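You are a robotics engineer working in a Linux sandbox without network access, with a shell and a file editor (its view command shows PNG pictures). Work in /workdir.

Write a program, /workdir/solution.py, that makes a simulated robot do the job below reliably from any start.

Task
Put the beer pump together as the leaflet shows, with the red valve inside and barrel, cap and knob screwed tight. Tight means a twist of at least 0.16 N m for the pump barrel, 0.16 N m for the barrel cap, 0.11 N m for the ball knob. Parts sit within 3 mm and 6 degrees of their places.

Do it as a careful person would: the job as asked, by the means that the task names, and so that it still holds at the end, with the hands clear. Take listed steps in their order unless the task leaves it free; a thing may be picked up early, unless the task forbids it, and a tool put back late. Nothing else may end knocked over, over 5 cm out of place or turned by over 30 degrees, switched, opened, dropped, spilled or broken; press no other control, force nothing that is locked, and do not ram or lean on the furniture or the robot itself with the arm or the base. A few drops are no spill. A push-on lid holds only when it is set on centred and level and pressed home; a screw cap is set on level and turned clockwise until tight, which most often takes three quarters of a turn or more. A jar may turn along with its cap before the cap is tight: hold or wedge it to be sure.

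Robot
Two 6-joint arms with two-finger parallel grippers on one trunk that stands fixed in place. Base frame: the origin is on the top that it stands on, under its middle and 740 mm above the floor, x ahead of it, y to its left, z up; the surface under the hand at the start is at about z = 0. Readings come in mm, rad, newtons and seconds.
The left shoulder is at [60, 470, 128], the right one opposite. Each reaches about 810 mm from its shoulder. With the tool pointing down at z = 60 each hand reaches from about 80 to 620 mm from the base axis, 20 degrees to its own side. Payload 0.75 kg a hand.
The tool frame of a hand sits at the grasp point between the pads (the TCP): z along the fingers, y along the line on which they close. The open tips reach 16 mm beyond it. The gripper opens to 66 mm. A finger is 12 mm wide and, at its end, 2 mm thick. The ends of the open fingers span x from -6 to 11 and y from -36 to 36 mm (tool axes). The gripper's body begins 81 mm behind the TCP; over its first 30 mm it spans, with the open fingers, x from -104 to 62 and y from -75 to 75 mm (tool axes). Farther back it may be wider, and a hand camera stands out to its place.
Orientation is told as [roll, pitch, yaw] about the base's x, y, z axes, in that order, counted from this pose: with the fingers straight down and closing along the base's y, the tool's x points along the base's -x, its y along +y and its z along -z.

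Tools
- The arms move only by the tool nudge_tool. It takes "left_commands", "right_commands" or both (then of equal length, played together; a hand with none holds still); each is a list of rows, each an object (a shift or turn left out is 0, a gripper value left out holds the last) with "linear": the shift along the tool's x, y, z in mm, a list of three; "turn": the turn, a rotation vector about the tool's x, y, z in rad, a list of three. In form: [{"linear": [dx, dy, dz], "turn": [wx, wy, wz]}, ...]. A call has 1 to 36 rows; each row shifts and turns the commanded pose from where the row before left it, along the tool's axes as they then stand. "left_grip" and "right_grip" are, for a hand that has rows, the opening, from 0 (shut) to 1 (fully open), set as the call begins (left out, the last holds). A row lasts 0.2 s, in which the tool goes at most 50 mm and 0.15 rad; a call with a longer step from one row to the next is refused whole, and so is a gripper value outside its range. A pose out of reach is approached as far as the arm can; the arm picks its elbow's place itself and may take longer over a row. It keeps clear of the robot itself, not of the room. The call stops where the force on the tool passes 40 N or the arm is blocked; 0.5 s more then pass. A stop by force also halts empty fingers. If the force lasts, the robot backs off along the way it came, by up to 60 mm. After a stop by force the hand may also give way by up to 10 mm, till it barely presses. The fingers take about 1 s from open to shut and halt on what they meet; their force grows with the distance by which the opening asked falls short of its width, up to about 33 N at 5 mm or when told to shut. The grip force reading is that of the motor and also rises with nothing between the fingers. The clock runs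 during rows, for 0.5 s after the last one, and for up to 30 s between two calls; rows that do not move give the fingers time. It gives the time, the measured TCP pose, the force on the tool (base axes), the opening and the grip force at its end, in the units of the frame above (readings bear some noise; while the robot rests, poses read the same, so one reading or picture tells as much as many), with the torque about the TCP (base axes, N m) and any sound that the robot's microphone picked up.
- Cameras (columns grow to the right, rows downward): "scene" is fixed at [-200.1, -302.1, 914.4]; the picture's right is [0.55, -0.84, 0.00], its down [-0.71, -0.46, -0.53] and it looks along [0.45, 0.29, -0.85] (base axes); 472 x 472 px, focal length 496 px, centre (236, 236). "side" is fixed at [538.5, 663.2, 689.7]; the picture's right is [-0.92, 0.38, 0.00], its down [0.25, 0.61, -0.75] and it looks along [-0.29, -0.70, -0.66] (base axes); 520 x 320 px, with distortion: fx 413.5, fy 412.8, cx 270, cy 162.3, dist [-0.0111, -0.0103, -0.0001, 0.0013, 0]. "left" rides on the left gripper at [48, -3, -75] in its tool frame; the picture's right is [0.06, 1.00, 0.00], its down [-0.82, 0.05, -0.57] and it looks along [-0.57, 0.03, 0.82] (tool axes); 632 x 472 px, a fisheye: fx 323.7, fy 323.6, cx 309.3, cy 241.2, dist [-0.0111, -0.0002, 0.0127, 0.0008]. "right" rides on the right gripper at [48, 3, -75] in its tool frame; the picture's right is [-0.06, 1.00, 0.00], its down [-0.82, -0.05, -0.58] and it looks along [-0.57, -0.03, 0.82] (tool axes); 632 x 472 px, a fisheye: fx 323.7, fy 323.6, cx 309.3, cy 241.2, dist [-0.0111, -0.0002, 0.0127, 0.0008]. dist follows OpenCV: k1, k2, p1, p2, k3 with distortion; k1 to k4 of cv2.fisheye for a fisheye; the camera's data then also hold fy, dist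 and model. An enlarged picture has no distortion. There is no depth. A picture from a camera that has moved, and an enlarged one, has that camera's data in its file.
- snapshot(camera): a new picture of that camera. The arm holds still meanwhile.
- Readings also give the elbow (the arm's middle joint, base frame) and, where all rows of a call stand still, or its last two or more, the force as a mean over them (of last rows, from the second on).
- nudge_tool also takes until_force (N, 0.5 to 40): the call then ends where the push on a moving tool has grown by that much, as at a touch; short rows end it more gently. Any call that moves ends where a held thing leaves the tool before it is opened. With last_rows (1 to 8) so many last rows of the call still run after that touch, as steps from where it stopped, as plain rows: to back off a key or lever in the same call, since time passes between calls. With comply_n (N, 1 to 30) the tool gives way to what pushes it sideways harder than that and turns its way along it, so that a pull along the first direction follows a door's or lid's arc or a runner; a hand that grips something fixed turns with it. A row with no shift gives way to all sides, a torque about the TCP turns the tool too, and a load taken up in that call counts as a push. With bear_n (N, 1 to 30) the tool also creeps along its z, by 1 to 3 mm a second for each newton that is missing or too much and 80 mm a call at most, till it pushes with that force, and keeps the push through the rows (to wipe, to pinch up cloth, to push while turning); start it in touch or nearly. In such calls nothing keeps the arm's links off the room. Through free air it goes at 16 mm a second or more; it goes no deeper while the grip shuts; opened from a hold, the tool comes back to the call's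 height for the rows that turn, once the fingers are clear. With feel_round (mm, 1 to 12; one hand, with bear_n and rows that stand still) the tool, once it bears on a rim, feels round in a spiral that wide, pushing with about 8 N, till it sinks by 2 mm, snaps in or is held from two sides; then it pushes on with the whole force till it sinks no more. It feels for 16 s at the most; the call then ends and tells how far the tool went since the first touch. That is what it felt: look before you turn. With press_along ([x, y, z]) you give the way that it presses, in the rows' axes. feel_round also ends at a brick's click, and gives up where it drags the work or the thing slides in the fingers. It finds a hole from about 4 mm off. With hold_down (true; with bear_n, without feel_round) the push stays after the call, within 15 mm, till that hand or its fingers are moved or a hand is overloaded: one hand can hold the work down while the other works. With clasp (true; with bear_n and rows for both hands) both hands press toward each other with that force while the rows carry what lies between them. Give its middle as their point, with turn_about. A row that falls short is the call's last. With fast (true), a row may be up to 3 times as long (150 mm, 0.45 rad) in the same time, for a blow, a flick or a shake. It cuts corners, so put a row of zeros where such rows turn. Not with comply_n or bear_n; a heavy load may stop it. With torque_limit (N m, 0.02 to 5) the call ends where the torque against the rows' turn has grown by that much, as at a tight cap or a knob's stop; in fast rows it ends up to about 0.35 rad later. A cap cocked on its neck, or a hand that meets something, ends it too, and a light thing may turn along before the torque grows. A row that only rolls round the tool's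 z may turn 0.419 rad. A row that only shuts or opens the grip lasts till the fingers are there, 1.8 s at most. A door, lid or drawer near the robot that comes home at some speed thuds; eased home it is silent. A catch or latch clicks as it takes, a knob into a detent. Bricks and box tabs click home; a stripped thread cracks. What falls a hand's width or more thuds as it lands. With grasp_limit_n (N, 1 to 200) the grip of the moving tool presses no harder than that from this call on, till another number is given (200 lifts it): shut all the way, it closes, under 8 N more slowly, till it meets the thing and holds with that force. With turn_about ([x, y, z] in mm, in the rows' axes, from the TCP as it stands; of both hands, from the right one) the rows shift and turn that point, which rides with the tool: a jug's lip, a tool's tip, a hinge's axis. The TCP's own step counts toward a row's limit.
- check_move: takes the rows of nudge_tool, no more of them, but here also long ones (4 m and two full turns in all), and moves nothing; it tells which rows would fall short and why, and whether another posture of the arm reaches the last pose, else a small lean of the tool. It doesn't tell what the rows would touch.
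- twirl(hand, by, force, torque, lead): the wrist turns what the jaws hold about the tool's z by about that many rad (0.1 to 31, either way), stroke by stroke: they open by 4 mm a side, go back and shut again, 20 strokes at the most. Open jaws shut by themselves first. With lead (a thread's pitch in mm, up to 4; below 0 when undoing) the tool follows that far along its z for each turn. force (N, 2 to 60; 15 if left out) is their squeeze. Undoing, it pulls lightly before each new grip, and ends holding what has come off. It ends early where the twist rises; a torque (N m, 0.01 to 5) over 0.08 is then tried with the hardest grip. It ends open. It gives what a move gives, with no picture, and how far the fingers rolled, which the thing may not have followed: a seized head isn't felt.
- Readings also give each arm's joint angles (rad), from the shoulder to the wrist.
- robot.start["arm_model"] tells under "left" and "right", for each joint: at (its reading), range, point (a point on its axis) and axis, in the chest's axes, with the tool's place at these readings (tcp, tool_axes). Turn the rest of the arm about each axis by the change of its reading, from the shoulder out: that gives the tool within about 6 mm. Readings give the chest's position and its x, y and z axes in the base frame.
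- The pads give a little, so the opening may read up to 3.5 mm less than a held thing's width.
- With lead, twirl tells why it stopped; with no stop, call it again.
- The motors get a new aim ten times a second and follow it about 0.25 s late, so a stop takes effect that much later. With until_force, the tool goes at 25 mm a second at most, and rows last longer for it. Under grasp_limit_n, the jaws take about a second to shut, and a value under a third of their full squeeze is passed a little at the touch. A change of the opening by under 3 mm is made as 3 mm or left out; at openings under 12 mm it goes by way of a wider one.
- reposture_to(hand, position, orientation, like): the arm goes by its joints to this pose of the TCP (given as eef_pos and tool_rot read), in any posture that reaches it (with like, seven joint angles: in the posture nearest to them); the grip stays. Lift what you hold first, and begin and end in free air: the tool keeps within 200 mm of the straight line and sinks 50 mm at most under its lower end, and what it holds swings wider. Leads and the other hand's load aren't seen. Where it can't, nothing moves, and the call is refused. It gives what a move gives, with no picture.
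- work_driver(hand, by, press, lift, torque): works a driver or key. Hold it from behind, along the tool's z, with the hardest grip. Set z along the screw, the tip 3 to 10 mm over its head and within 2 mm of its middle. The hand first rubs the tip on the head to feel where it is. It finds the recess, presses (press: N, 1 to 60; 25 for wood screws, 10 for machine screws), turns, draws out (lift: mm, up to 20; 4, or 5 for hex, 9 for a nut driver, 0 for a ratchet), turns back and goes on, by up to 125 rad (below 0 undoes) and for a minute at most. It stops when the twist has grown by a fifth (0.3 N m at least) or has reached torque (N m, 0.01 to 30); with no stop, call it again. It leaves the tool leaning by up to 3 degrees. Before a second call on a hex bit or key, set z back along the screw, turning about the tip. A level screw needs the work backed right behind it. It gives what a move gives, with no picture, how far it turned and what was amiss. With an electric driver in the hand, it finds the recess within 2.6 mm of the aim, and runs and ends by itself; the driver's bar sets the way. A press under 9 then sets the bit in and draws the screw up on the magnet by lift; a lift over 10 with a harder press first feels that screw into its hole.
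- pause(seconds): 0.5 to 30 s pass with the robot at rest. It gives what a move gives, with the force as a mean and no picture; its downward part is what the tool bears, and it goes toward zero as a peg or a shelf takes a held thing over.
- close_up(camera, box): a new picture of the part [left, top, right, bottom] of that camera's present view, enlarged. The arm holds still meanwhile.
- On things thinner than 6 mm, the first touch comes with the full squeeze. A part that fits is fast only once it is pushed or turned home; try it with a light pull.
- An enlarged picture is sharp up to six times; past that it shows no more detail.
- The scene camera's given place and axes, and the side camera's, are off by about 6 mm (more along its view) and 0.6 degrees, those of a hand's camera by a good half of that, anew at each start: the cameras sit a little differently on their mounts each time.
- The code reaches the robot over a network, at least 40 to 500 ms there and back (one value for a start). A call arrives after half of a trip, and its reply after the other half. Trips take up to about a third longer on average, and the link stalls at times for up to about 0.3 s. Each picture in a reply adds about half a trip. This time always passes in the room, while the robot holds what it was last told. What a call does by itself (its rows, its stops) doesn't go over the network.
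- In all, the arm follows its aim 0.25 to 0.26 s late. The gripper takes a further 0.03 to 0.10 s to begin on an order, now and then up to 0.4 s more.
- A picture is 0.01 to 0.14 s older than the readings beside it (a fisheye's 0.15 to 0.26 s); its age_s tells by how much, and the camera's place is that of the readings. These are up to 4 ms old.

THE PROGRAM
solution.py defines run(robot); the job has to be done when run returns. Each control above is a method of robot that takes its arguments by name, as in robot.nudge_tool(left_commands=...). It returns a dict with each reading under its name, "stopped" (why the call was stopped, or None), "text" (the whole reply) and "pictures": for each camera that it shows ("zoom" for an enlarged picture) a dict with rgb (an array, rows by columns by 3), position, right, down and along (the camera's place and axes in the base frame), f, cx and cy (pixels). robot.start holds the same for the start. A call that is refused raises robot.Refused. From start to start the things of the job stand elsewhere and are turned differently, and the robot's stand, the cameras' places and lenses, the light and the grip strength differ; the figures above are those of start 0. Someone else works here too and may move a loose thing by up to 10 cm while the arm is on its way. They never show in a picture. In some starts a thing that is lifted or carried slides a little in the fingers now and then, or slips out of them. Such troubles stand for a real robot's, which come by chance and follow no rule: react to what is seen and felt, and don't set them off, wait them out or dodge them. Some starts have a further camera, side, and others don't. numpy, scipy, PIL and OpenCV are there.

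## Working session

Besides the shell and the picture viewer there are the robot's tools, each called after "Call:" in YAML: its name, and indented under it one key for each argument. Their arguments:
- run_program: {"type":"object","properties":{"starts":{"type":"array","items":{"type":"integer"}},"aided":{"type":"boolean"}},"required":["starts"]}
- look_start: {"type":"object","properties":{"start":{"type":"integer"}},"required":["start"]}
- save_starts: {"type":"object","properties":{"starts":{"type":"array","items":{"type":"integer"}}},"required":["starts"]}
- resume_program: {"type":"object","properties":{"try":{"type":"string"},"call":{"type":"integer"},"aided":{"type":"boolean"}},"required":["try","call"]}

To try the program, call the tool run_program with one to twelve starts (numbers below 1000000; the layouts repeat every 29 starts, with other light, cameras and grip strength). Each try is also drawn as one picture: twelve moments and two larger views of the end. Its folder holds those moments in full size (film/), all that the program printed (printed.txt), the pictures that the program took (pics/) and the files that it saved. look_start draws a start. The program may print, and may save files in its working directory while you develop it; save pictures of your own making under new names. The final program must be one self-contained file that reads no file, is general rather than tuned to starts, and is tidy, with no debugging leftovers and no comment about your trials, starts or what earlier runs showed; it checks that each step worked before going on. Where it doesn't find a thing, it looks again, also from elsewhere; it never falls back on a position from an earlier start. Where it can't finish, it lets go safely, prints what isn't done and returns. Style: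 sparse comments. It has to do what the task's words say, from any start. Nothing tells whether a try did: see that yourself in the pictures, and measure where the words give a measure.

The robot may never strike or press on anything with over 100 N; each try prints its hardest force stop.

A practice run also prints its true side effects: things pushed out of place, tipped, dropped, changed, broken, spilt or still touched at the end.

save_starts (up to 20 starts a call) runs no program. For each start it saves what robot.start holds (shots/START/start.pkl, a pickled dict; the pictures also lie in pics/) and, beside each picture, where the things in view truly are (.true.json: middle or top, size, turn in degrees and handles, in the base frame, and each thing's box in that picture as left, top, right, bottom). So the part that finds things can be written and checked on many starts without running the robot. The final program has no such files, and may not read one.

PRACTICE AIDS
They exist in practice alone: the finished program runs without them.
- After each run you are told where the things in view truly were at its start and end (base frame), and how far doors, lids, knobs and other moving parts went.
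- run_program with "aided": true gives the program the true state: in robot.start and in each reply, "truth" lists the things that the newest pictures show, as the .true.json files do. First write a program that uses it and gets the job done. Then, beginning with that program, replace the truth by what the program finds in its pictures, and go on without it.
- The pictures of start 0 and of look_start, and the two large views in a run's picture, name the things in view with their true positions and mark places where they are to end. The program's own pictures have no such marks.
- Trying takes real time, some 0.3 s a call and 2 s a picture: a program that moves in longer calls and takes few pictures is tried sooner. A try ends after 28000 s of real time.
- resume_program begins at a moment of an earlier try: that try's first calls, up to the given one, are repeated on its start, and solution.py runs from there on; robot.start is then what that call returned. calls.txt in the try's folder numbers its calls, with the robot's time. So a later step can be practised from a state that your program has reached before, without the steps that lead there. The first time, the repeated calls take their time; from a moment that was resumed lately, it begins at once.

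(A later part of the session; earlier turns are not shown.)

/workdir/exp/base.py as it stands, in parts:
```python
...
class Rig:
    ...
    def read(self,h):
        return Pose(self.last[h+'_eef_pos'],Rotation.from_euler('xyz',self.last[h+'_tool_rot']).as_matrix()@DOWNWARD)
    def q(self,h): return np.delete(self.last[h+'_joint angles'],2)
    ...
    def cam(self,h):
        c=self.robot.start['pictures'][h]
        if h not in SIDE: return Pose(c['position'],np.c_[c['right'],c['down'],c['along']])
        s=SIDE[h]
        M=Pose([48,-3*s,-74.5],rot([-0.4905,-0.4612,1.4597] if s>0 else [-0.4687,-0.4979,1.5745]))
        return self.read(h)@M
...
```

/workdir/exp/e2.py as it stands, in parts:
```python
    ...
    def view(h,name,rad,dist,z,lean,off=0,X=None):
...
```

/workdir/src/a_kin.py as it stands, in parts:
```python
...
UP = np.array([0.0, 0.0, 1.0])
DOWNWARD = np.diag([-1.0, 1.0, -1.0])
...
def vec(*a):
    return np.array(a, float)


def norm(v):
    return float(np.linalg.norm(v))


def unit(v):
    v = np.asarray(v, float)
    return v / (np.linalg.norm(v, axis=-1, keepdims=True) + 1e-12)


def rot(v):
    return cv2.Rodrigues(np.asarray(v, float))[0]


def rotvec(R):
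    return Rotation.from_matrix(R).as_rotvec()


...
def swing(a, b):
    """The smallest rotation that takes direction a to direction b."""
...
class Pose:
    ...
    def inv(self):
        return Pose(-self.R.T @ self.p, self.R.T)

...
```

View /workdir/v/a.png

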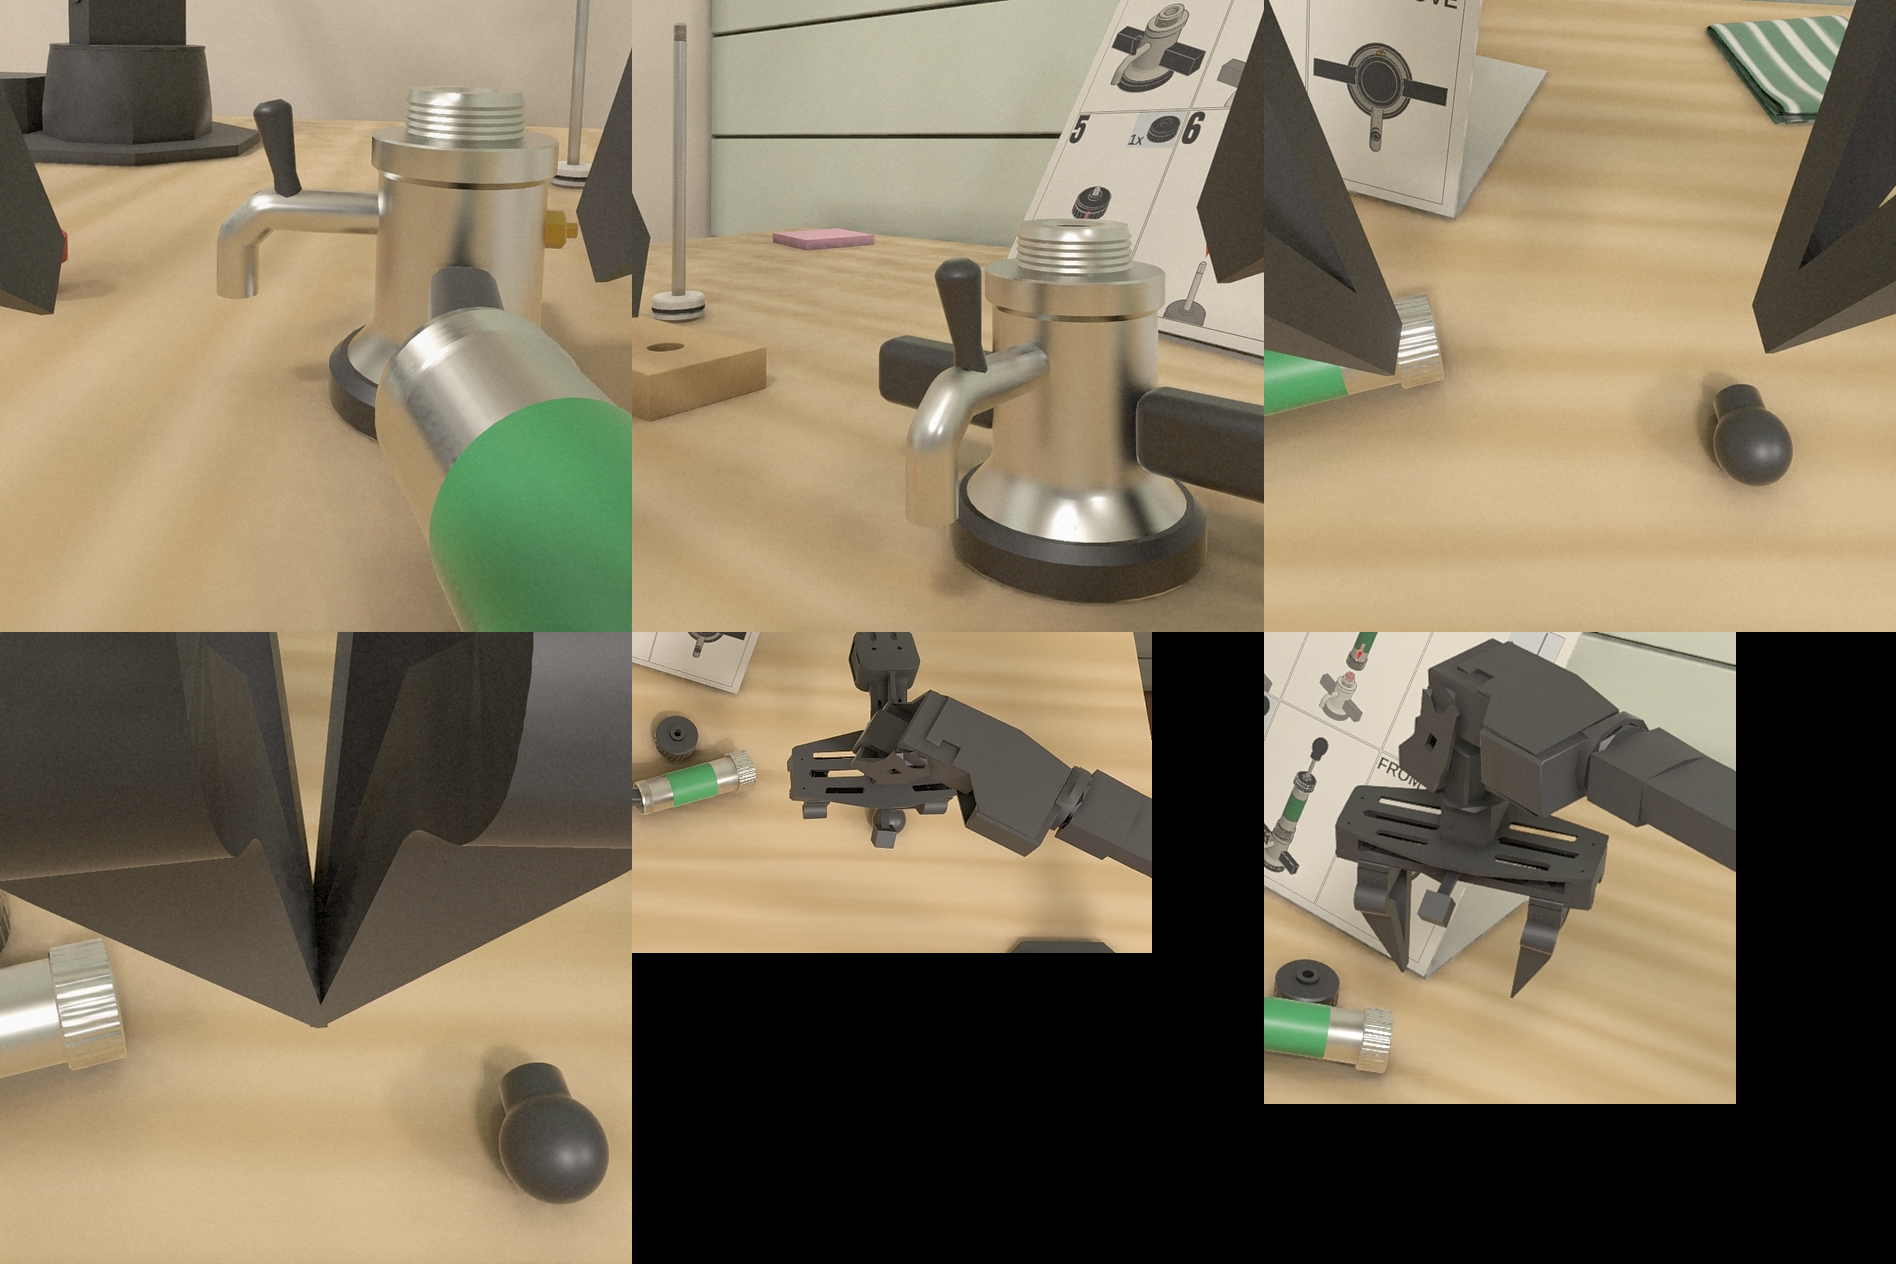

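```bash
cd /workdir; cat > src/b_fit.py <<'E'

# ---------------------------------------------------------------- pictures

class View:
    """A picture with its lens; `at` is the camera's pose in the frame that things are fitted in."""

    def __init__(self, pic, at=None):
        self.rgb = pic["rgb"]
        self.h, self.w = self.rgb.shape[:2]
        self.f = float(pic["f"])
        self.scale = vec(self.f, pic.get("fy", self.f))
        self.centre = vec(pic["cx"], pic["cy"]) - 0.5
        self.model, self.dist = pic.get("model"), pic.get("dist")
        self.told = Pose(pic["position"], rot(rotvec(np.c_[pic["right"], pic["down"], pic["along"]])))
        self.at = at or self.told
        self.hidden = np.zeros((self.h, self.w), np.uint8)
        self._tones = None

    def lens(self, x):
        if self.model == "fisheye":
            r = np.hypot(x[..., 0], x[..., 1]) + 1e-9
            t = np.minimum(np.arctan2(r, x[..., 2]), 1.6)
            k, s = self.dist, t * t
            u = x[..., :2] * (t * (1 + s * (k[0] + s * (k[1] + s * (k[2] + s * k[3])))) / r)[..., None]
        else:
            u = x[..., :2] / np.maximum(x[..., 2:], 1.0)
            if self.model:
                s = np.minimum((u * u).sum(-1, keepdims=True), 1.0)
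                u = u * (1 + s * (self.dist[0] + s * self.dist[1]))
        return u * self.scale + self.centre

    def project(self, X):
        return self.lens((np.asarray(X, float) - self.at.p) @ self.at.R)

    def ray(self, px):
        u = (np.asarray(px, float) - self.centre) / self.scale
        if self.model == "fisheye":
            d = t = np.linalg.norm(u, axis=-1, keepdims=True) + 1e-9
            for _ in range(5):
                s, k = t * t, self.dist
                t = d / (1 + s * (k[0] + s * (k[1] + s * (k[2] + s * k[3]))))
            return np.concatenate([u * np.sin(t) / d, np.cos(t)], -1) @ self.at.R.T
        return unit(np.concatenate([u, np.ones_like(u[..., :1])], -1)) @ self.at.R.T

    def on_level(self, px, z):
        d = self.ray(px)
        return self.at.p + d * (z - self.at.p[2]) / np.minimum(d[..., 2:], -1e-3)

    def shows(self, px, margin=2):
        ok = (px[..., 0] >= margin) & (px[..., 0] < self.w - 1 - margin)
        ok &= (px[..., 1] >= margin) & (px[..., 1] < self.h - 1 - margin)
        i = np.where(ok[..., None], np.round(px), 0).astype(int)
        return ok & (self.hidden[i[..., 1], i[..., 0]] == 0)

    @property
    def tones(self):
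        """Per pixel: darkness, redness against greenness, and paleness."""
        if self._tones is None:
            c = cv2.GaussianBlur(self.rgb.astype(np.float32), (0, 0), 0.9)
            r, g, b = c[..., 0], c[..., 1], c[..., 2]
            level = float(np.percentile(c.mean(2), 80)) + 10
            self._tones = np.dstack([-c.mean(2) / level, (r - g) / level * 1.5, (b - 0.6 * r) / level * 1.8])
        return self._tones


def sample(img, px):
    px = np.asarray(px, np.float32)
    flat = px.reshape(-1, 2)
    pad = -len(flat) % 500
    flat = np.concatenate([flat, np.zeros((pad + 500, 2), np.float32)]).reshape(-1, 500, 2)
    out = cv2.remap(img, flat, None, cv2.INTER_LINEAR, borderMode=cv2.BORDER_REPLICATE)
    return out.reshape((-1,) + img.shape[2:])[:px.size // 2].reshape(px.shape[:-1] + img.shape[2:])


# ---------------------------------------------------------------- shapes

AIR, METAL, WHITE, RED, GREEN, BLACK = range(6)


class Shape:
    """A solid made of turned pieces, rods, balls and rounded bars, and the edges that it shows."""

    def __init__(self):
        self.solids, self.rings, self.rods, self.balls = [], [], [], []

    def turned(self, stuff, outline, bore=0.0, rings=None, sides=True):
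        o = np.array(outline, float)
        zs = o[:, 1] + 1e-4 * np.arange(len(o))

        def inside(X, e):
            r, z = np.hypot(X[..., 0], X[..., 1]), X[..., 2]
            reach = np.minimum(np.interp(z - e, zs, o[:, 0]), np.interp(z + e, zs, o[:, 0]))
            return (z > zs[0] + e) & (z < zs[-1] - e) & (r < reach - e) & (r > (bore + e if bore else -1))
        self.solids.append((stuff, inside))
        self.rings += [(r, z, False) for r, z in (o if rings is None else o[list(rings)])]
        if sides:
            self.rods += [(vec(0, 0, a[1]), vec(0, 0, b[1]), a[0], b[0]) for a, b in zip(o, o[1:]) if b[1] - a[1] > 2.5]
        return self

    def crease(self, *rings):
        self.rings += [(r, z, True) for r, z in rings]
        return self

    def rod(self, stuff, a, b, ra, rb, edges=True):
        a, b = vec(*a), vec(*b)

        def inside(X, e):
            t = np.clip((X - a) @ (b - a) / ((b - a) @ (b - a)), 0, 1)
            return np.linalg.norm(X - a - t[..., None] * (b - a), axis=-1) < ra + (rb - ra) * t - e
        self.solids.append((stuff, inside))
        if edges:
            self.rods.append((a, b, ra, rb))
        return self

    def ball(self, stuff, c, r):
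        c = vec(*c)
        self.solids.append((stuff, lambda X, e: np.linalg.norm(X - c, axis=-1) < r - e))
        self.balls.append((c, r))
        return self

    def bar(self, stuff, c, half, r):
        c, core = vec(*c), vec(*half) - r
        self.solids.append((stuff, lambda X, e: np.linalg.norm(np.maximum(np.abs(X - c) - core, 0), axis=-1) < r - e))
        for k in range(3):
            for s in ((1, 1), (1, -1), (-1, 1), (-1, -1)):
                self.rods.append((c + core * np.insert(s, k, -1), c + core * np.insert(s, k, 1), r, r))
        return self

    def outline(self, eye, counts=None):
        """Candidate edge points as seen from eye: places, tangents and whether each is a crease."""
        X, T, C = [], [], []
        for r, z, crease in self.rings:
            a = np.linspace(0, 2 * np.pi, 48, endpoint=False)
            X.append(np.c_[r * np.cos(a), r * np.sin(a), np.full(48, z)])
            T.append(np.c_[-np.sin(a), np.cos(a), np.zeros(48)])
            C.append(np.full(48, crease))
        counts = counts or [int(np.clip(norm(b - a) / 2.5, 2, 24)) for a, b, _, _ in self.rods]
        for (a, b, ra, rb), n in zip(self.rods, counts):
            u = unit(b - a)
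            along = (eye - a) @ u
            e1 = eye - a - along * u
            d = norm(e1) + 1e-6
            e1, c = e1 / d, np.clip((ra + (rb - ra) * along / norm(b - a)) / d, -1, 1)
            t = ((np.arange(n) + 0.5) / n)[:, None]
            for s in (1, -1):
                w = c * e1 + s * np.sqrt(1 - c * c) * np.cross(u, e1) if abs(c) < 1 else np.zeros(3)
                X.append(a + ra * w + t * (b - a + (rb - ra) * w))
                T.append(np.tile(unit(b - a + (rb - ra) * w), (n, 1)))
                C.append(np.zeros(n, bool))
        for c, r in self.balls:
            d = norm(eye - c)
            F = swing(UP, eye - c)
            n = int(np.clip(4 * r, 16, 64))
            a = np.linspace(0, 2 * np.pi, n, endpoint=False)
            k = r * np.sqrt(max(1 - (r / d) ** 2, 0))
            X.append(c + np.c_[k * np.cos(a), k * np.sin(a), np.full(n, r * r / d)] @ F.T)
            T.append(np.c_[-np.sin(a), np.cos(a), np.zeros(n)] @ F.T)
            C.append(np.zeros(n, bool))
        return np.concatenate(X), np.concatenate(T), np.concatenate(C)

    def first_hit(self, X, toward, steps, e):
        P = X[:, None] + steps[None, :, None] * toward[:, None]
        stuff = np.zeros(P.shape[:2], np.uint8)
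        for s, inside in self.solids:
            stuff[inside(P, e)] = s
        return stuff[np.arange(len(X)), np.argmax(stuff > 0, 1)]

    def edges(self, eye):
        """The visible edges: index, place, sideways direction, and the stuff on either side."""
        X, T, C = self.outline(eye)
        toward = unit(eye - X)
        far = np.r_[np.arange(120, 24, -4.0), np.arange(24, 4, -1.0), np.arange(4, -0.1, -0.5)]
        i = np.nonzero((self.first_hit(X, toward, far, 0.2) == AIR) & (np.abs((T * toward).sum(1)) < 0.97))[0]
        N = unit(np.cross(T[i], toward[i]))
        both = np.r_[far, -far[-2::-1]]
        plus, minus = (self.first_hit(X[i] + s * 0.6 * N, toward[i], both, 0.0) for s in (1, -1))
        use = (plus != minus) | C[i]
        return i[use], X[i][use], N[use], plus[use], minus[use]


def contrast(plus, minus):
    """For each edge, the mix of tones that rises across it; all zero where the way isn't known."""
    out = np.zeros((len(plus), 3))
    top, s = np.maximum(plus, minus), np.where(plus > minus, 1.0, -1.0)
    for stuff, channel, sign in ((BLACK, 0, 1), (GREEN, 1, -1), (RED, 1, 1), (WHITE, 2, 1)):
        m = (top == stuff) & (plus != minus)
        out[m, channel] = sign * s[m]
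    return out


class Sight:
    """The edges of one shape in one view."""

    def __init__(self, view, shape, pose):
        self.view = view
        self.index, self.X, self.N, plus, minus = shape.edges(pose.inv()(view.at.p))
        self.mix = contrast(plus, minus)
        self.known = self.mix.any(1)
        self.stuff = np.maximum(plus, minus)
        self.place(pose)

    def place(self, pose):
        self.px = self.view.project(pose(self.X))
        d = self.view.project(pose(self.X + 0.1 * self.N)) - self.px
        self.n = unit(d)
        self.per_mm = float(np.median(np.linalg.norm(d, axis=1))) * 10 if len(d) else 1.0

    def strength(self, px, gap=1.0):
        """How well each edge shows if it lies at px (edges, places, 2)."""
        n = self.n[:, None] * gap
        d = sample(self.view.tones, px + n) - sample(self.view.tones, px - n)
        s = np.where(self.known[:, None], (d * self.mix[:, None]).sum(2), 0.7 * np.linalg.norm(d, axis=2))
        return np.where(self.view.shows(px), s, 0)

    def best_shift(self, reach):
        """The shift in the picture, up to reach pixels, that lays the edges best."""
        best, step = np.zeros(2), max(reach / 12, 1.0)
        while True:
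            g = np.arange(-reach, reach + 0.1, step)
            S = best + np.stack(np.meshgrid(g, g), -1).reshape(-1, 2)
            s = self.strength(self.px[:, None] + S, max(step, 1.0))
            best = S[np.argmax((np.clip(s, -0.1, 0.3) * np.where(self.known, 1, 0.4)[:, None]).sum(0))]
            if step <= 1.5:
                return best
            reach, step = 1.5 * step, max(step / 3, 1.0)

    def search(self, reach):
        """Each edge's offset along its normal, and the weight that it earns."""
        step = 0.5 if reach < 8 else 1.0
        t = np.arange(-np.ceil(reach) - 1, np.ceil(reach) + 1.1, step)
        s = self.strength(self.px[:, None] + t[None, :, None] * self.n[:, None])
        peak = (s[:, 1:-1] >= s[:, :-2]) & (s[:, 1:-1] > s[:, 2:])
        k = np.argmax(np.where(peak, s[:, 1:-1], -1) * np.exp(-0.7 * (t[1:-1] / reach) ** 2), 1) + 1
        i = np.arange(len(k))
        a, b, c = s[i, k - 1], s[i, k], s[i, k + 1]
        off = t[k] + step * np.clip(0.5 * (a - c) / np.minimum(a - 2 * b + c, -1e-6), -0.5, 0.5)
        self.seen = self.view.shows(self.px, 3)
        weight = np.clip((b - 0.025) / 0.06, 0, 1) * peak[i, k - 1] * self.seen
        return off, weight * np.where(self.known, 1.0, 0.5)


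class Fit:
    """A fitted pose, its information matrix (shift, turn about its origin) and how well it shows."""

    def __init__(self, pose, info, share, count):
        self.pose, self.info, self.share, self.count = pose, info, share, count


def nudged(pose, d):
    return Pose(pose.p + d[:3], rot(d[3:]) @ pose.R)


def offset(pose, base):
    return np.r_[pose.p - base.p, rotvec(pose.R @ base.R.T)]


def fit(views, shape, pose, loose, reach=3.0, shift=0.0, prior=None):
    """Lays the shape's edges on those of the views. loose: spreads about the prior pose (or a covariance)."""
    loose = np.asarray(loose, float)
    hold = np.diag(1 / loose ** 2) if loose.ndim == 1 else np.linalg.inv(loose)
    prior = prior or pose
    sights = [Sight(v, shape, pose) for v in views]
    plan = [1, 1, 0.7, 0.5, 0.35, 0.25, 0.15, 0.1, 0.1]
    info = np.zeros((6, 6))
    for it, part in enumerate(([None] if shift else []) + plan):
        if it in (1, 3, 6):
            sights = [Sight(v, shape, pose) for v in views]
        rows = []
        for s in sights:
            if len(s.X) == 0:
                continue
            s.place(pose)
            if part is None:
                off, w, r = s.n @ s.best_shift(shift * s.per_mm), s.view.shows(s.px) * 1.0, 6.0
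            else:
                r = max(reach * part * s.per_mm, 2.0)
                off, w = s.search(r)
            eps = (0.05, 0.05, 0.05, 5e-4, 5e-4, 5e-4)
            J = np.stack([((s.view.project(nudged(pose, e * np.eye(6)[k])(s.X)) - s.px) * s.n).sum(1) / e
                          for k, e in enumerate(eps)], 1)
            rows.append((s, J, off, w, r))
        if not rows:
            return Fit(pose, info, 0.0, 0)
        d = np.zeros(6)
        for _ in range(5):
            info, b = np.zeros((6, 6)), -hold @ offset(pose, prior)
            for s, J, off, w, r in rows:
                k = w / (1 + ((off - J @ d) / (0.35 * r)) ** 2) / (1.2 + 0.25 * r + 0.12 * s.per_mm) ** 2
                info += J.T @ (J * k[:, None])
                b += J.T @ (k * off)
            d = np.linalg.solve(info + hold, b)
        pose = nudged(pose, d)
    good = total = 0.0
    for s, J, off, w, r in rows:
        worth = s.seen * np.where(s.known, 1.0, 0.3)
        good += (worth * (w > 0.2) * (np.abs(off - J @ d) < 1.0 + 0.12 * s.per_mm)).sum()
        total += worth.sum()
    out = Fit(pose, info, good / max(total, 1), good)
    out.sights = sights
    return out

E
cat > dev.py <<'E'
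import pickle,glob,os,sys
np_=__import__('numpy'); np_.set_printoptions(precision=2,suppress=True,linewidth=200)
for f in sorted(glob.glob('/workdir/src/*.py')): exec(compile(open(f).read(),f,'exec'))
def load(run,tag=None):
    out=[pickle.load(open(f,'rb')) for f in sorted(glob.glob(f'/workdir/runs/{run}/rec*.pkl'))]
    return [d for d in out if tag is None or d['tag']==tag]
def draw(view,shape,pose,im=None,gamma=1):
    if im is None: im=(255*(view.rgb[...,::-1]/255.)**gamma).astype(np.uint8).copy()
    s=Sight(view,shape,pose)
    for p,k,ok in zip(s.px,s.known,view.shows(s.px)):
        if ok: cv2.circle(im,tuple(int(x) for x in np.round(p*16)),18,(0,255,255) if k else (255,80,0),-1,cv2.LINE_AA,4)
    return im
def sheet(ims,cols,out='/workdir/v/a.png',scale=1):
    h=max(i.shape[0] for i in ims); w=max(i.shape[1] for i in ims)
    S=np.zeros((-(-len(ims)//cols)*h,cols*w,3),np.uint8)
    for k,i in enumerate(ims): S[(k//cols)*h:(k//cols)*h+i.shape[0],(k%cols)*w:(k%cols)*w+i.shape[1]]=i
    if scale!=1: S=cv2.resize(S,None,fx=scale,fy=scale,interpolation=cv2.INTER_AREA)
    cv2.imwrite(out,S)
def label(im,t,y=22):
    cv2.putText(im,str(t),(5,y),0,0.7,(0,0,0),4);cv2.putText(im,str(t),(5,y),0,0.7,(255,255,255),2); return im
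def readpose(d,h=None):
    h=h or d['cam']; r=d['read']
    return Pose(r[h+'_eef_pos'],Rotation.from_euler('xyz',r[h+'_tool_rot']).as_matrix()@DOWNWARD)
E
cat > exp/shapes0.py <<'E'
BP=dict(rb=31.,zb=8.,rb2=28.,zb2=11.,rt=21.5,zt=20.,rf=24.,zf0=63.,zf=72.,rs=15.,zs=84.,rs2=14.,rh=7.8,wx=6.,wz=32.,wh=10.,wr=3.,lx0=-47.,lx1=-50.,lz1=77.,lr0=3.,lr1=4.8)
def body(p):
    globals().update(p)
    s=Shape()
    s.turned(METAL,[(rb2,zb2),(rt,zt),(rt,zf0),(rf,zf0),(rf,zf)],rings=[3],sides=False).crease((rf,zf))
    s.turned(METAL,[(rs,zf),(rs,zs-1),(rs2,zs)],bore=7,rings=[],sides=False).crease((rs2,zs),(rh,zs))
    s.turned(BLACK,[(rb,0),(rb,zb),(rb2,zb2)])
    for k in (1,-1): s.bar(BLACK,(0,k*44,wz),(wx,24,wh),wr)
    s.rod(METAL,(-20,0,53),(-56,0,53),5,5,False).rod(METAL,(-56,0,53),(-64,0,43),5,5,False).rod(METAL,(-64,0,43),(-64,0,32),5,5,False)
    s.rod(BLACK,(lx0,0,60),(lx1,0,lz1),lr0,lr1)
    return s
E
cat > /tmp/t.py <<'E'
exec(open('/workdir/dev.py').read()); exec(open('/workdir/exp/shapes0.py').read())
import time
S=body(BP); ims=[]
D=load('005_start20')[:44:5]+load('007_start20','beer pump body')
for d in D:
    v=View(d['pic']); t=time.time()
    F=fit([v],S,Pose([313,50,0]),[15,15,15,.08,.08,.08],reach=4,shift=25)
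    print(d['cam'],F.pose.p,np.degrees(rotvec(F.pose.R)),round(F.share,2),int(F.count),round(time.time()-t,2))
    ims.append(draw(v,S,F.pose))
sheet(ims,4,scale=0.7)
E
python3 /tmp/t.py
```

```text
right [292.05  46.2    4.58] [-0.39  5.77  0.25] 0.45 70 0.63
right [291.08  51.5    9.29] [2.95 7.46 0.31] 0.58 97 0.52
right [293.2   48.99   0.02] [0.82 6.29 1.92] 0.5 85 0.57
right [292.43  46.2    4.81] [0.74 6.19 1.85] 0.45 75 0.55
right [292.8   44.96  -0.18] [-0.3   5.25 -1.94] 0.38 63 0.59
left [318.55  59.94  -1.7 ] [ 1.71 -0.   -0.81] 0.46 72 0.55
left [318.07  57.43   1.85] [ 3.02  0.39 -0.4 ] 0.42 67 0.57
left [307.79  60.17  -2.03] [ 1.71 -0.82 -1.05] 0.5 96 0.59
left [306.87  64.71  -1.52] [ 3.53  1.74 -0.66] 0.48 83 0.56
right [332.89  32.48 -11.66] [-4.44  6.12  1.91] 0.38 47 0.52
right [337.13  47.64  12.73] [-3.53 -2.   -4.97] 0.2 24 0.51
right [334.87  28.63 -25.13] [-1.84 -5.91 -6.04] 0.31 48 0.54
```

View /workdir/v/a.png

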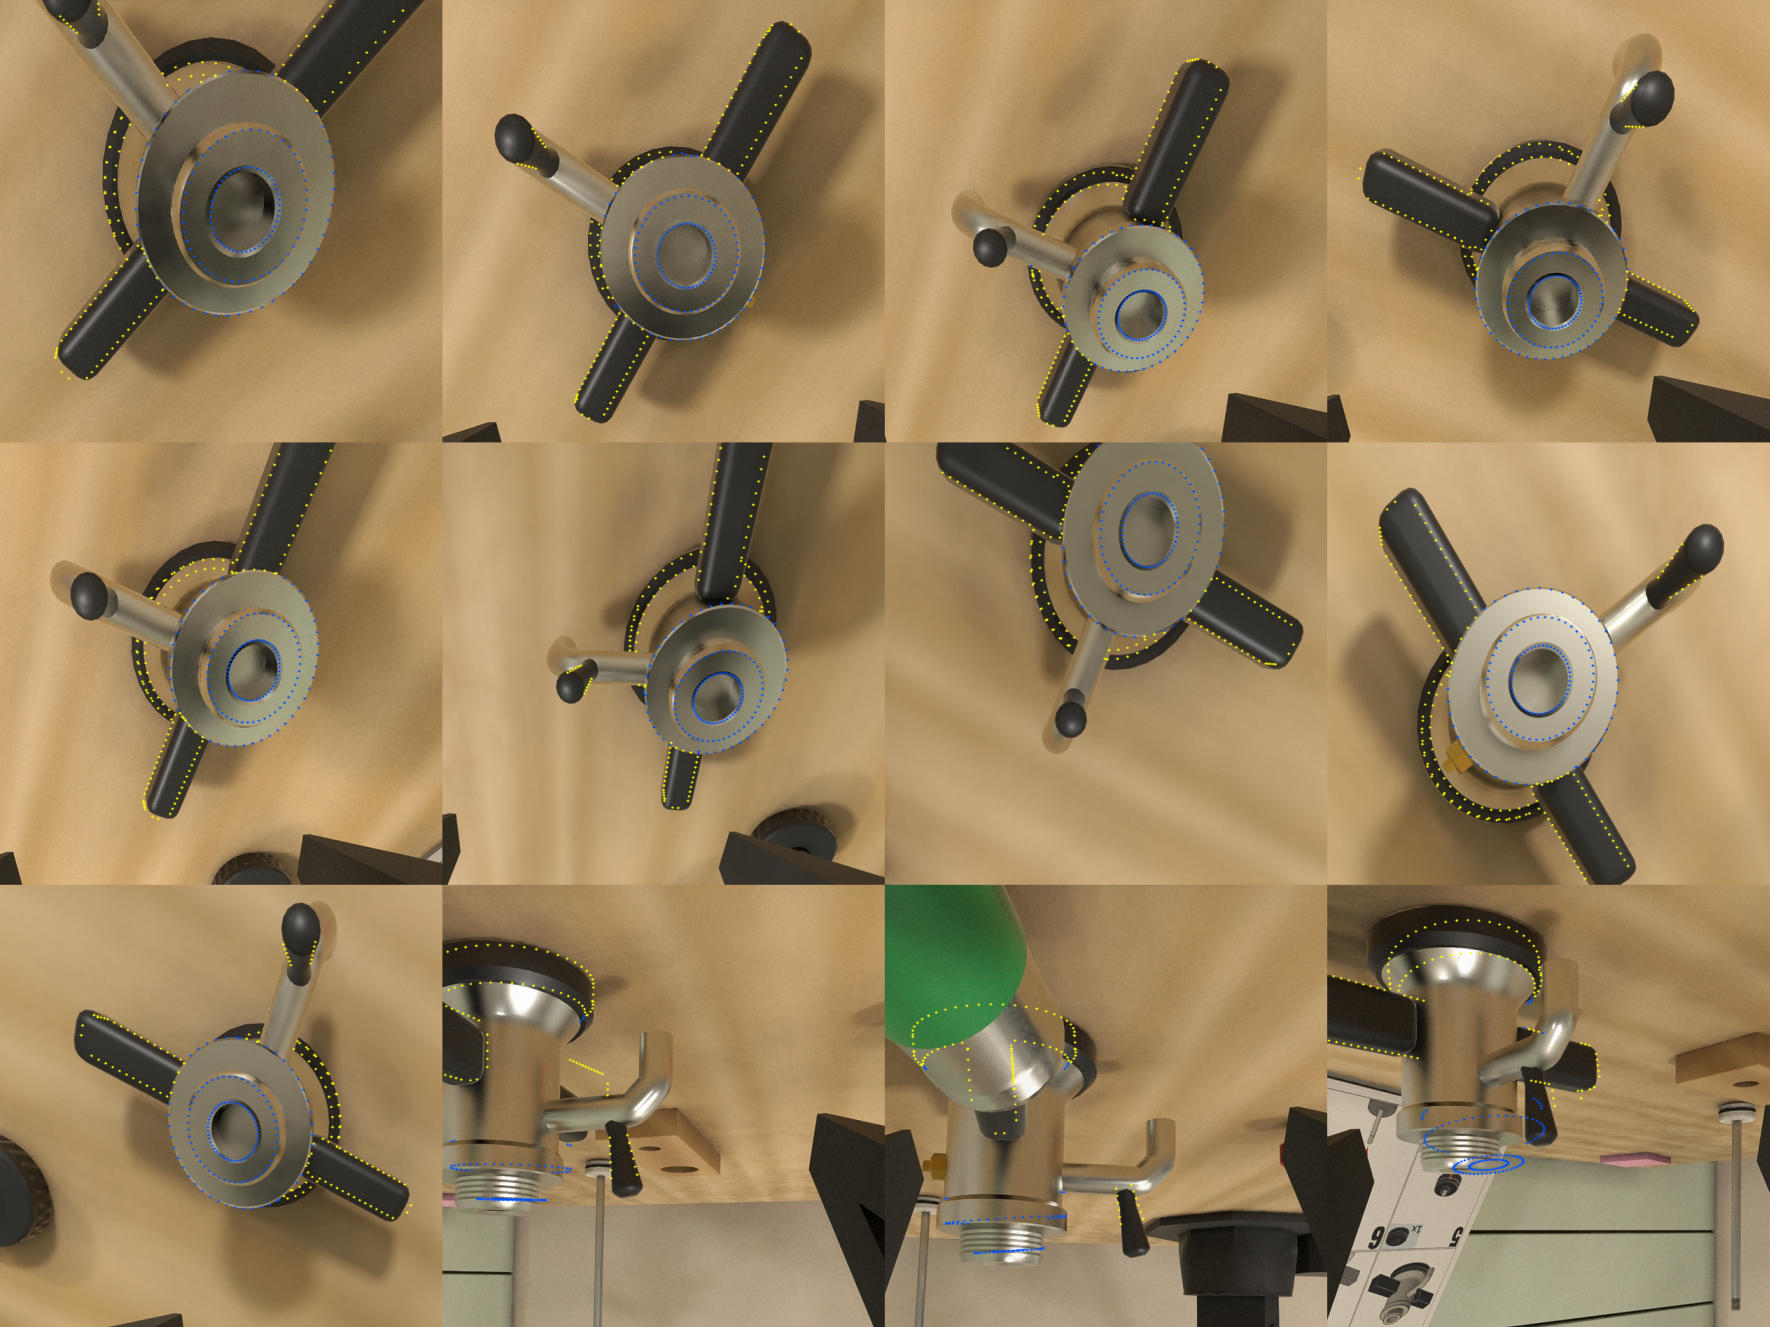

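```bash
cd /workdir; cat >> dev.py <<'E'
def bundle(make,P,free,views,poses,loose,rounds=(3,2,1.5,1,1,.7),shift=20,minshare=0.15,eps=0.02):
    P=dict(P); poses=list(poses); pri=list(poses)
    for it,reach in enumerate(rounds):
        S=make(P); H=np.eye(len(free))/1.5**2; g=np.zeros(len(free)); sh=[]
        Ss=[make({**P,k:P[k]+eps}) for k in free]
        counts=[int(np.clip(norm(b - a) / 2.5, 2, 24)) for a, b, _, _ in S.rods]
        for j,v in enumerate(views):
            F=fit([v],S,poses[j],loose,reach=reach+1,shift=shift if it<2 else 0,prior=pri[j]); poses[j]=pose=F.pose; sh.append(F.share)
            if F.share<minshare: continue
            s=Sight(v,S,pose); r=max(reach*s.per_mm,2); off,w=s.search(r)
            eye=pose.inv()(v.at.p)
            Jp=np.stack([((v.project(nudged(pose,e*np.eye(6)[k])(s.X))-s.px)*s.n).sum(1)/e for k,e in enumerate((.05,.05,.05,5e-4,5e-4,5e-4))],1)
            Js=np.stack([((v.project(pose(T.outline(eye,counts)[0][s.index]))-s.px)*s.n).sum(1)/eps for T in Ss],1)
            Js=np.where(np.abs(Js)>10*s.per_mm,0,Js)
            k=w/(1+(off/(0.4*r))**2)/s.per_mm**2*4
            A=Jp.T@(Jp*k[:,None])+np.diag(1/np.array(loose)**2); B=Jp.T@(Js*k[:,None]); Ai=np.linalg.inv(A)
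            H+=Js.T@(Js*k[:,None])-B.T@Ai@B; g+=Js.T@(k*off)-B.T@Ai@(Jp.T@(k*off))
        d=np.linalg.solve(H,g); sd=np.sqrt(np.diag(np.linalg.inv(H)))
        for k,x in zip(free,d): P[k]=round(P[k]+float(np.clip(x,-2,2)),3)
        print(it,'share',np.round(np.percentile(sh,[10,50,90]),2),{k:round(P[k],2) for k in free},flush=True)
    print('sd',{k:round(float(x),2) for k,x in zip(free,sd)})
    return P,poses
E
cat > exp/shapes0.py <<'E'
BP=dict(rb=32.,zb=8.,rb2=28.,zb2=11.,rt=21.5,zt=20.,rf=24.,zf0=63.,zf=72.,rs=15.,zs=84.,rs2=14.,rh=7.8,wx=7.,wz=32.,wh=10.,wr=3.,lx0=-48.,lx1=-51.,lz1=77.,lr0=3.,lr1=5.,w0=20.)
def body(p):
    globals().update(p)
    s=Shape()
    s.turned(METAL,[(rb2,zb2),(rt,zt),(rt,zf0),(rf,zf0),(rf,zf)],rings=[],sides=False).crease((rf,zf))
    s.turned(METAL,[(rs,zf),(rs,zs-1),(rs2,zs)],bore=7,rings=[],sides=False).crease((rs2,zs),(rh,zs))
    s.turned(BLACK,[(rb,0),(rb,zb),(rb2,zb2)])
    for k in (1,-1): s.bar(BLACK,(0,k*(68+w0)/2,wz),(wx,(68-w0)/2,wh),wr)
    s.rod(METAL,(-20,0,53),(-56,0,53),5,5,False).rod(METAL,(-56,0,53),(-64,0,43),5,5,False).rod(METAL,(-64,0,43),(-64,0,32),5,5,False)
    s.rod(BLACK,(lx0,0,60),(lx1,0,lz1),lr0,lr1).ball(BLACK,(lx1,0,lz1),lr1)
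    return s
E
cat > /tmp/t.py <<'E'
exec(open('/workdir/dev.py').read()); exec(open('/workdir/exp/shapes0.py').read())
D=load('005_start20')[::3]+load('005_start9')[::3]+load('007_start20','beer pump body')
V=[View(d['pic']) for d in D]
P,poses=bundle(body,BP,[k for k in BP if k not in('rt','zt','zf0','rs','zs','w0')],V,[Pose([312,50,0])]*len(V),[15,15,15,.08,.08,.08],rounds=(3,3,2,1.5,1,1,.7,.5),shift=25)
print(P)
S=body(P); sheet([draw(V[k],S,poses[k]) for k in (0,5,12,-3,-2,-1)],3,scale=0.9)
E
time python3 /tmp/t.py
```

```text
0 share [0.42 0.54 0.6 ] {'rb': 33.58, 'zb': 7.19, 'rb2': 28.98, 'zb2': 11.35, 'rf': 23.98, 'zf': 71.92, 'rs2': 14.4, 'rh': 7.72, 'wx': 7.5, 'wz': 33.16, 'wh': 9.74, 'wr': 3.74, 'lx0': -47.62, 'lx1': -50.9, 'lz1': 76.94, 'lr0': 3.17, 'lr1': 5.24}
1 share [0.66 0.77 0.86] {'rb': 34.02, 'zb': 7.61, 'rb2': 29.17, 'zb2': 11.36, 'rf': 23.89, 'zf': 71.8, 'rs2': 14.42, 'rh': 7.64, 'wx': 7.69, 'wz': 33.33, 'wh': 9.71, 'wr': 4.42, 'lx0': -47.37, 'lx1': -50.69, 'lz1': 76.99, 'lr0': 3.16, 'lr1': 5.23}
2 share [0.78 0.89 0.93] {'rb': 34.03, 'zb': 7.83, 'rb2': 29.15, 'zb2': 11.33, 'rf': 23.87, 'zf': 71.71, 'rs2': 14.31, 'rh': 7.53, 'wx': 7.74, 'wz': 33.37, 'wh': 9.82, 'wr': 4.72, 'lx0': -47.29, 'lx1': -50.62, 'lz1': 76.9, 'lr0': 3.16, 'lr1': 5.23}
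3 share [0.86 0.91 0.95] {'rb': 34.02, 'zb': 7.98, 'rb2': 29.13, 'zb2': 11.32, 'rf': 23.88, 'zf': 71.69, 'rs2': 14.25, 'rh': 7.4, 'wx': 7.79, 'wz': 33.41, 'wh': 9.91, 'wr': 4.9, 'lx0': -47.23, 'lx1': -50.58, 'lz1': 76.92, 'lr0': 3.15, 'lr1': 5.23}
4 share [0.89 0.93 0.96] {'rb': 34.01, 'zb': 8.11, 'rb2': 29.11, 'zb2': 11.34, 'rf': 23.9, 'zf': 71.69, 'rs2': 14.24, 'rh': 7.33, 'wx': 7.83, 'wz': 33.46, 'wh': 9.99, 'wr': 5.04, 'lx0': -47.18, 'lx1': -50.57, 'lz1': 76.98, 'lr0': 3.14, 'lr1': 5.22}
5 share [0.89 0.93 0.96] {'rb': 33.99, 'zb': 8.26, 'rb2': 29.09, 'zb2': 11.38, 'rf': 23.91, 'zf': 71.72, 'rs2': 14.23, 'rh': 7.32, 'wx': 7.84, 'wz': 33.51, 'wh': 10.02, 'wr': 5.11, 'lx0': -47.17, 'lx1': -50.58, 'lz1': 76.99, 'lr0': 3.14, 'lr1': 5.22}
6 share [0.89 0.93 0.96] {'rb': 33.98, 'zb': 8.41, 'rb2': 29.07, 'zb2': 11.42, 'rf': 23.92, 'zf': 71.74, 'rs2': 14.24, 'rh': 7.32, 'wx': 7.86, 'wz': 33.57, 'wh': 10.02, 'wr': 5.14, 'lx0': -47.15, 'lx1': -50.58, 'lz1': 76.98, 'lr0': 3.14, 'lr1': 5.22}
7 share [0.88 0.93 0.96] {'rb': 33.98, 'zb': 8.51, 'rb2': 29.07, 'zb2': 11.47, 'rf': 23.93, 'zf': 71.78, 'rs2': 14.25, 'rh': 7.32, 'wx': 7.86, 'wz': 33.62, 'wh': 10.04, 'wr': 5.17, 'lx0': -47.14, 'lx1': -50.59, 'lz1': 76.99, 'lr0': 3.13, 'lr1': 5.22}
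sd {'rb': 0.04, 'zb': 0.27, 'rb2': 0.04, 'zb2': 0.14, 'rf': 0.03, 'zf': 0.1, 'rs2': 0.03, 'rh': 0.02, 'wx': 0.02, 'wz': 0.11, 'wh': 0.09, 'wr': 0.15, 'lx0': 0.13, 'lx1': 0.07, 'lz1': 0.18, 'lr0': 0.06, 'lr1': 0.02}
{'rb': 33.979, 'zb': 8.505, 'rb2': 29.067, 'zb2': 11.466, 'rt': 21.5, 'zt': 20.0, 'rf': 23.93, 'zf0': 63.0, 'zf': 71.775, 'rs': 15.0, 'zs': 84.0, 'rs2': 14.251, 'rh': 7.317, 'wx': 7.862, 'wz': 33.623, 'wh': 10.041, 'wr': 5.166, 'lx0': -47.136, 'lx1': -50.595, 'lz1': 76.994, 'lr0': 3.131, 'lr1': 5.223, 'w0': 20.0}
real	3m36.345s
user	3m31.296s
sys	0m1.339s
```

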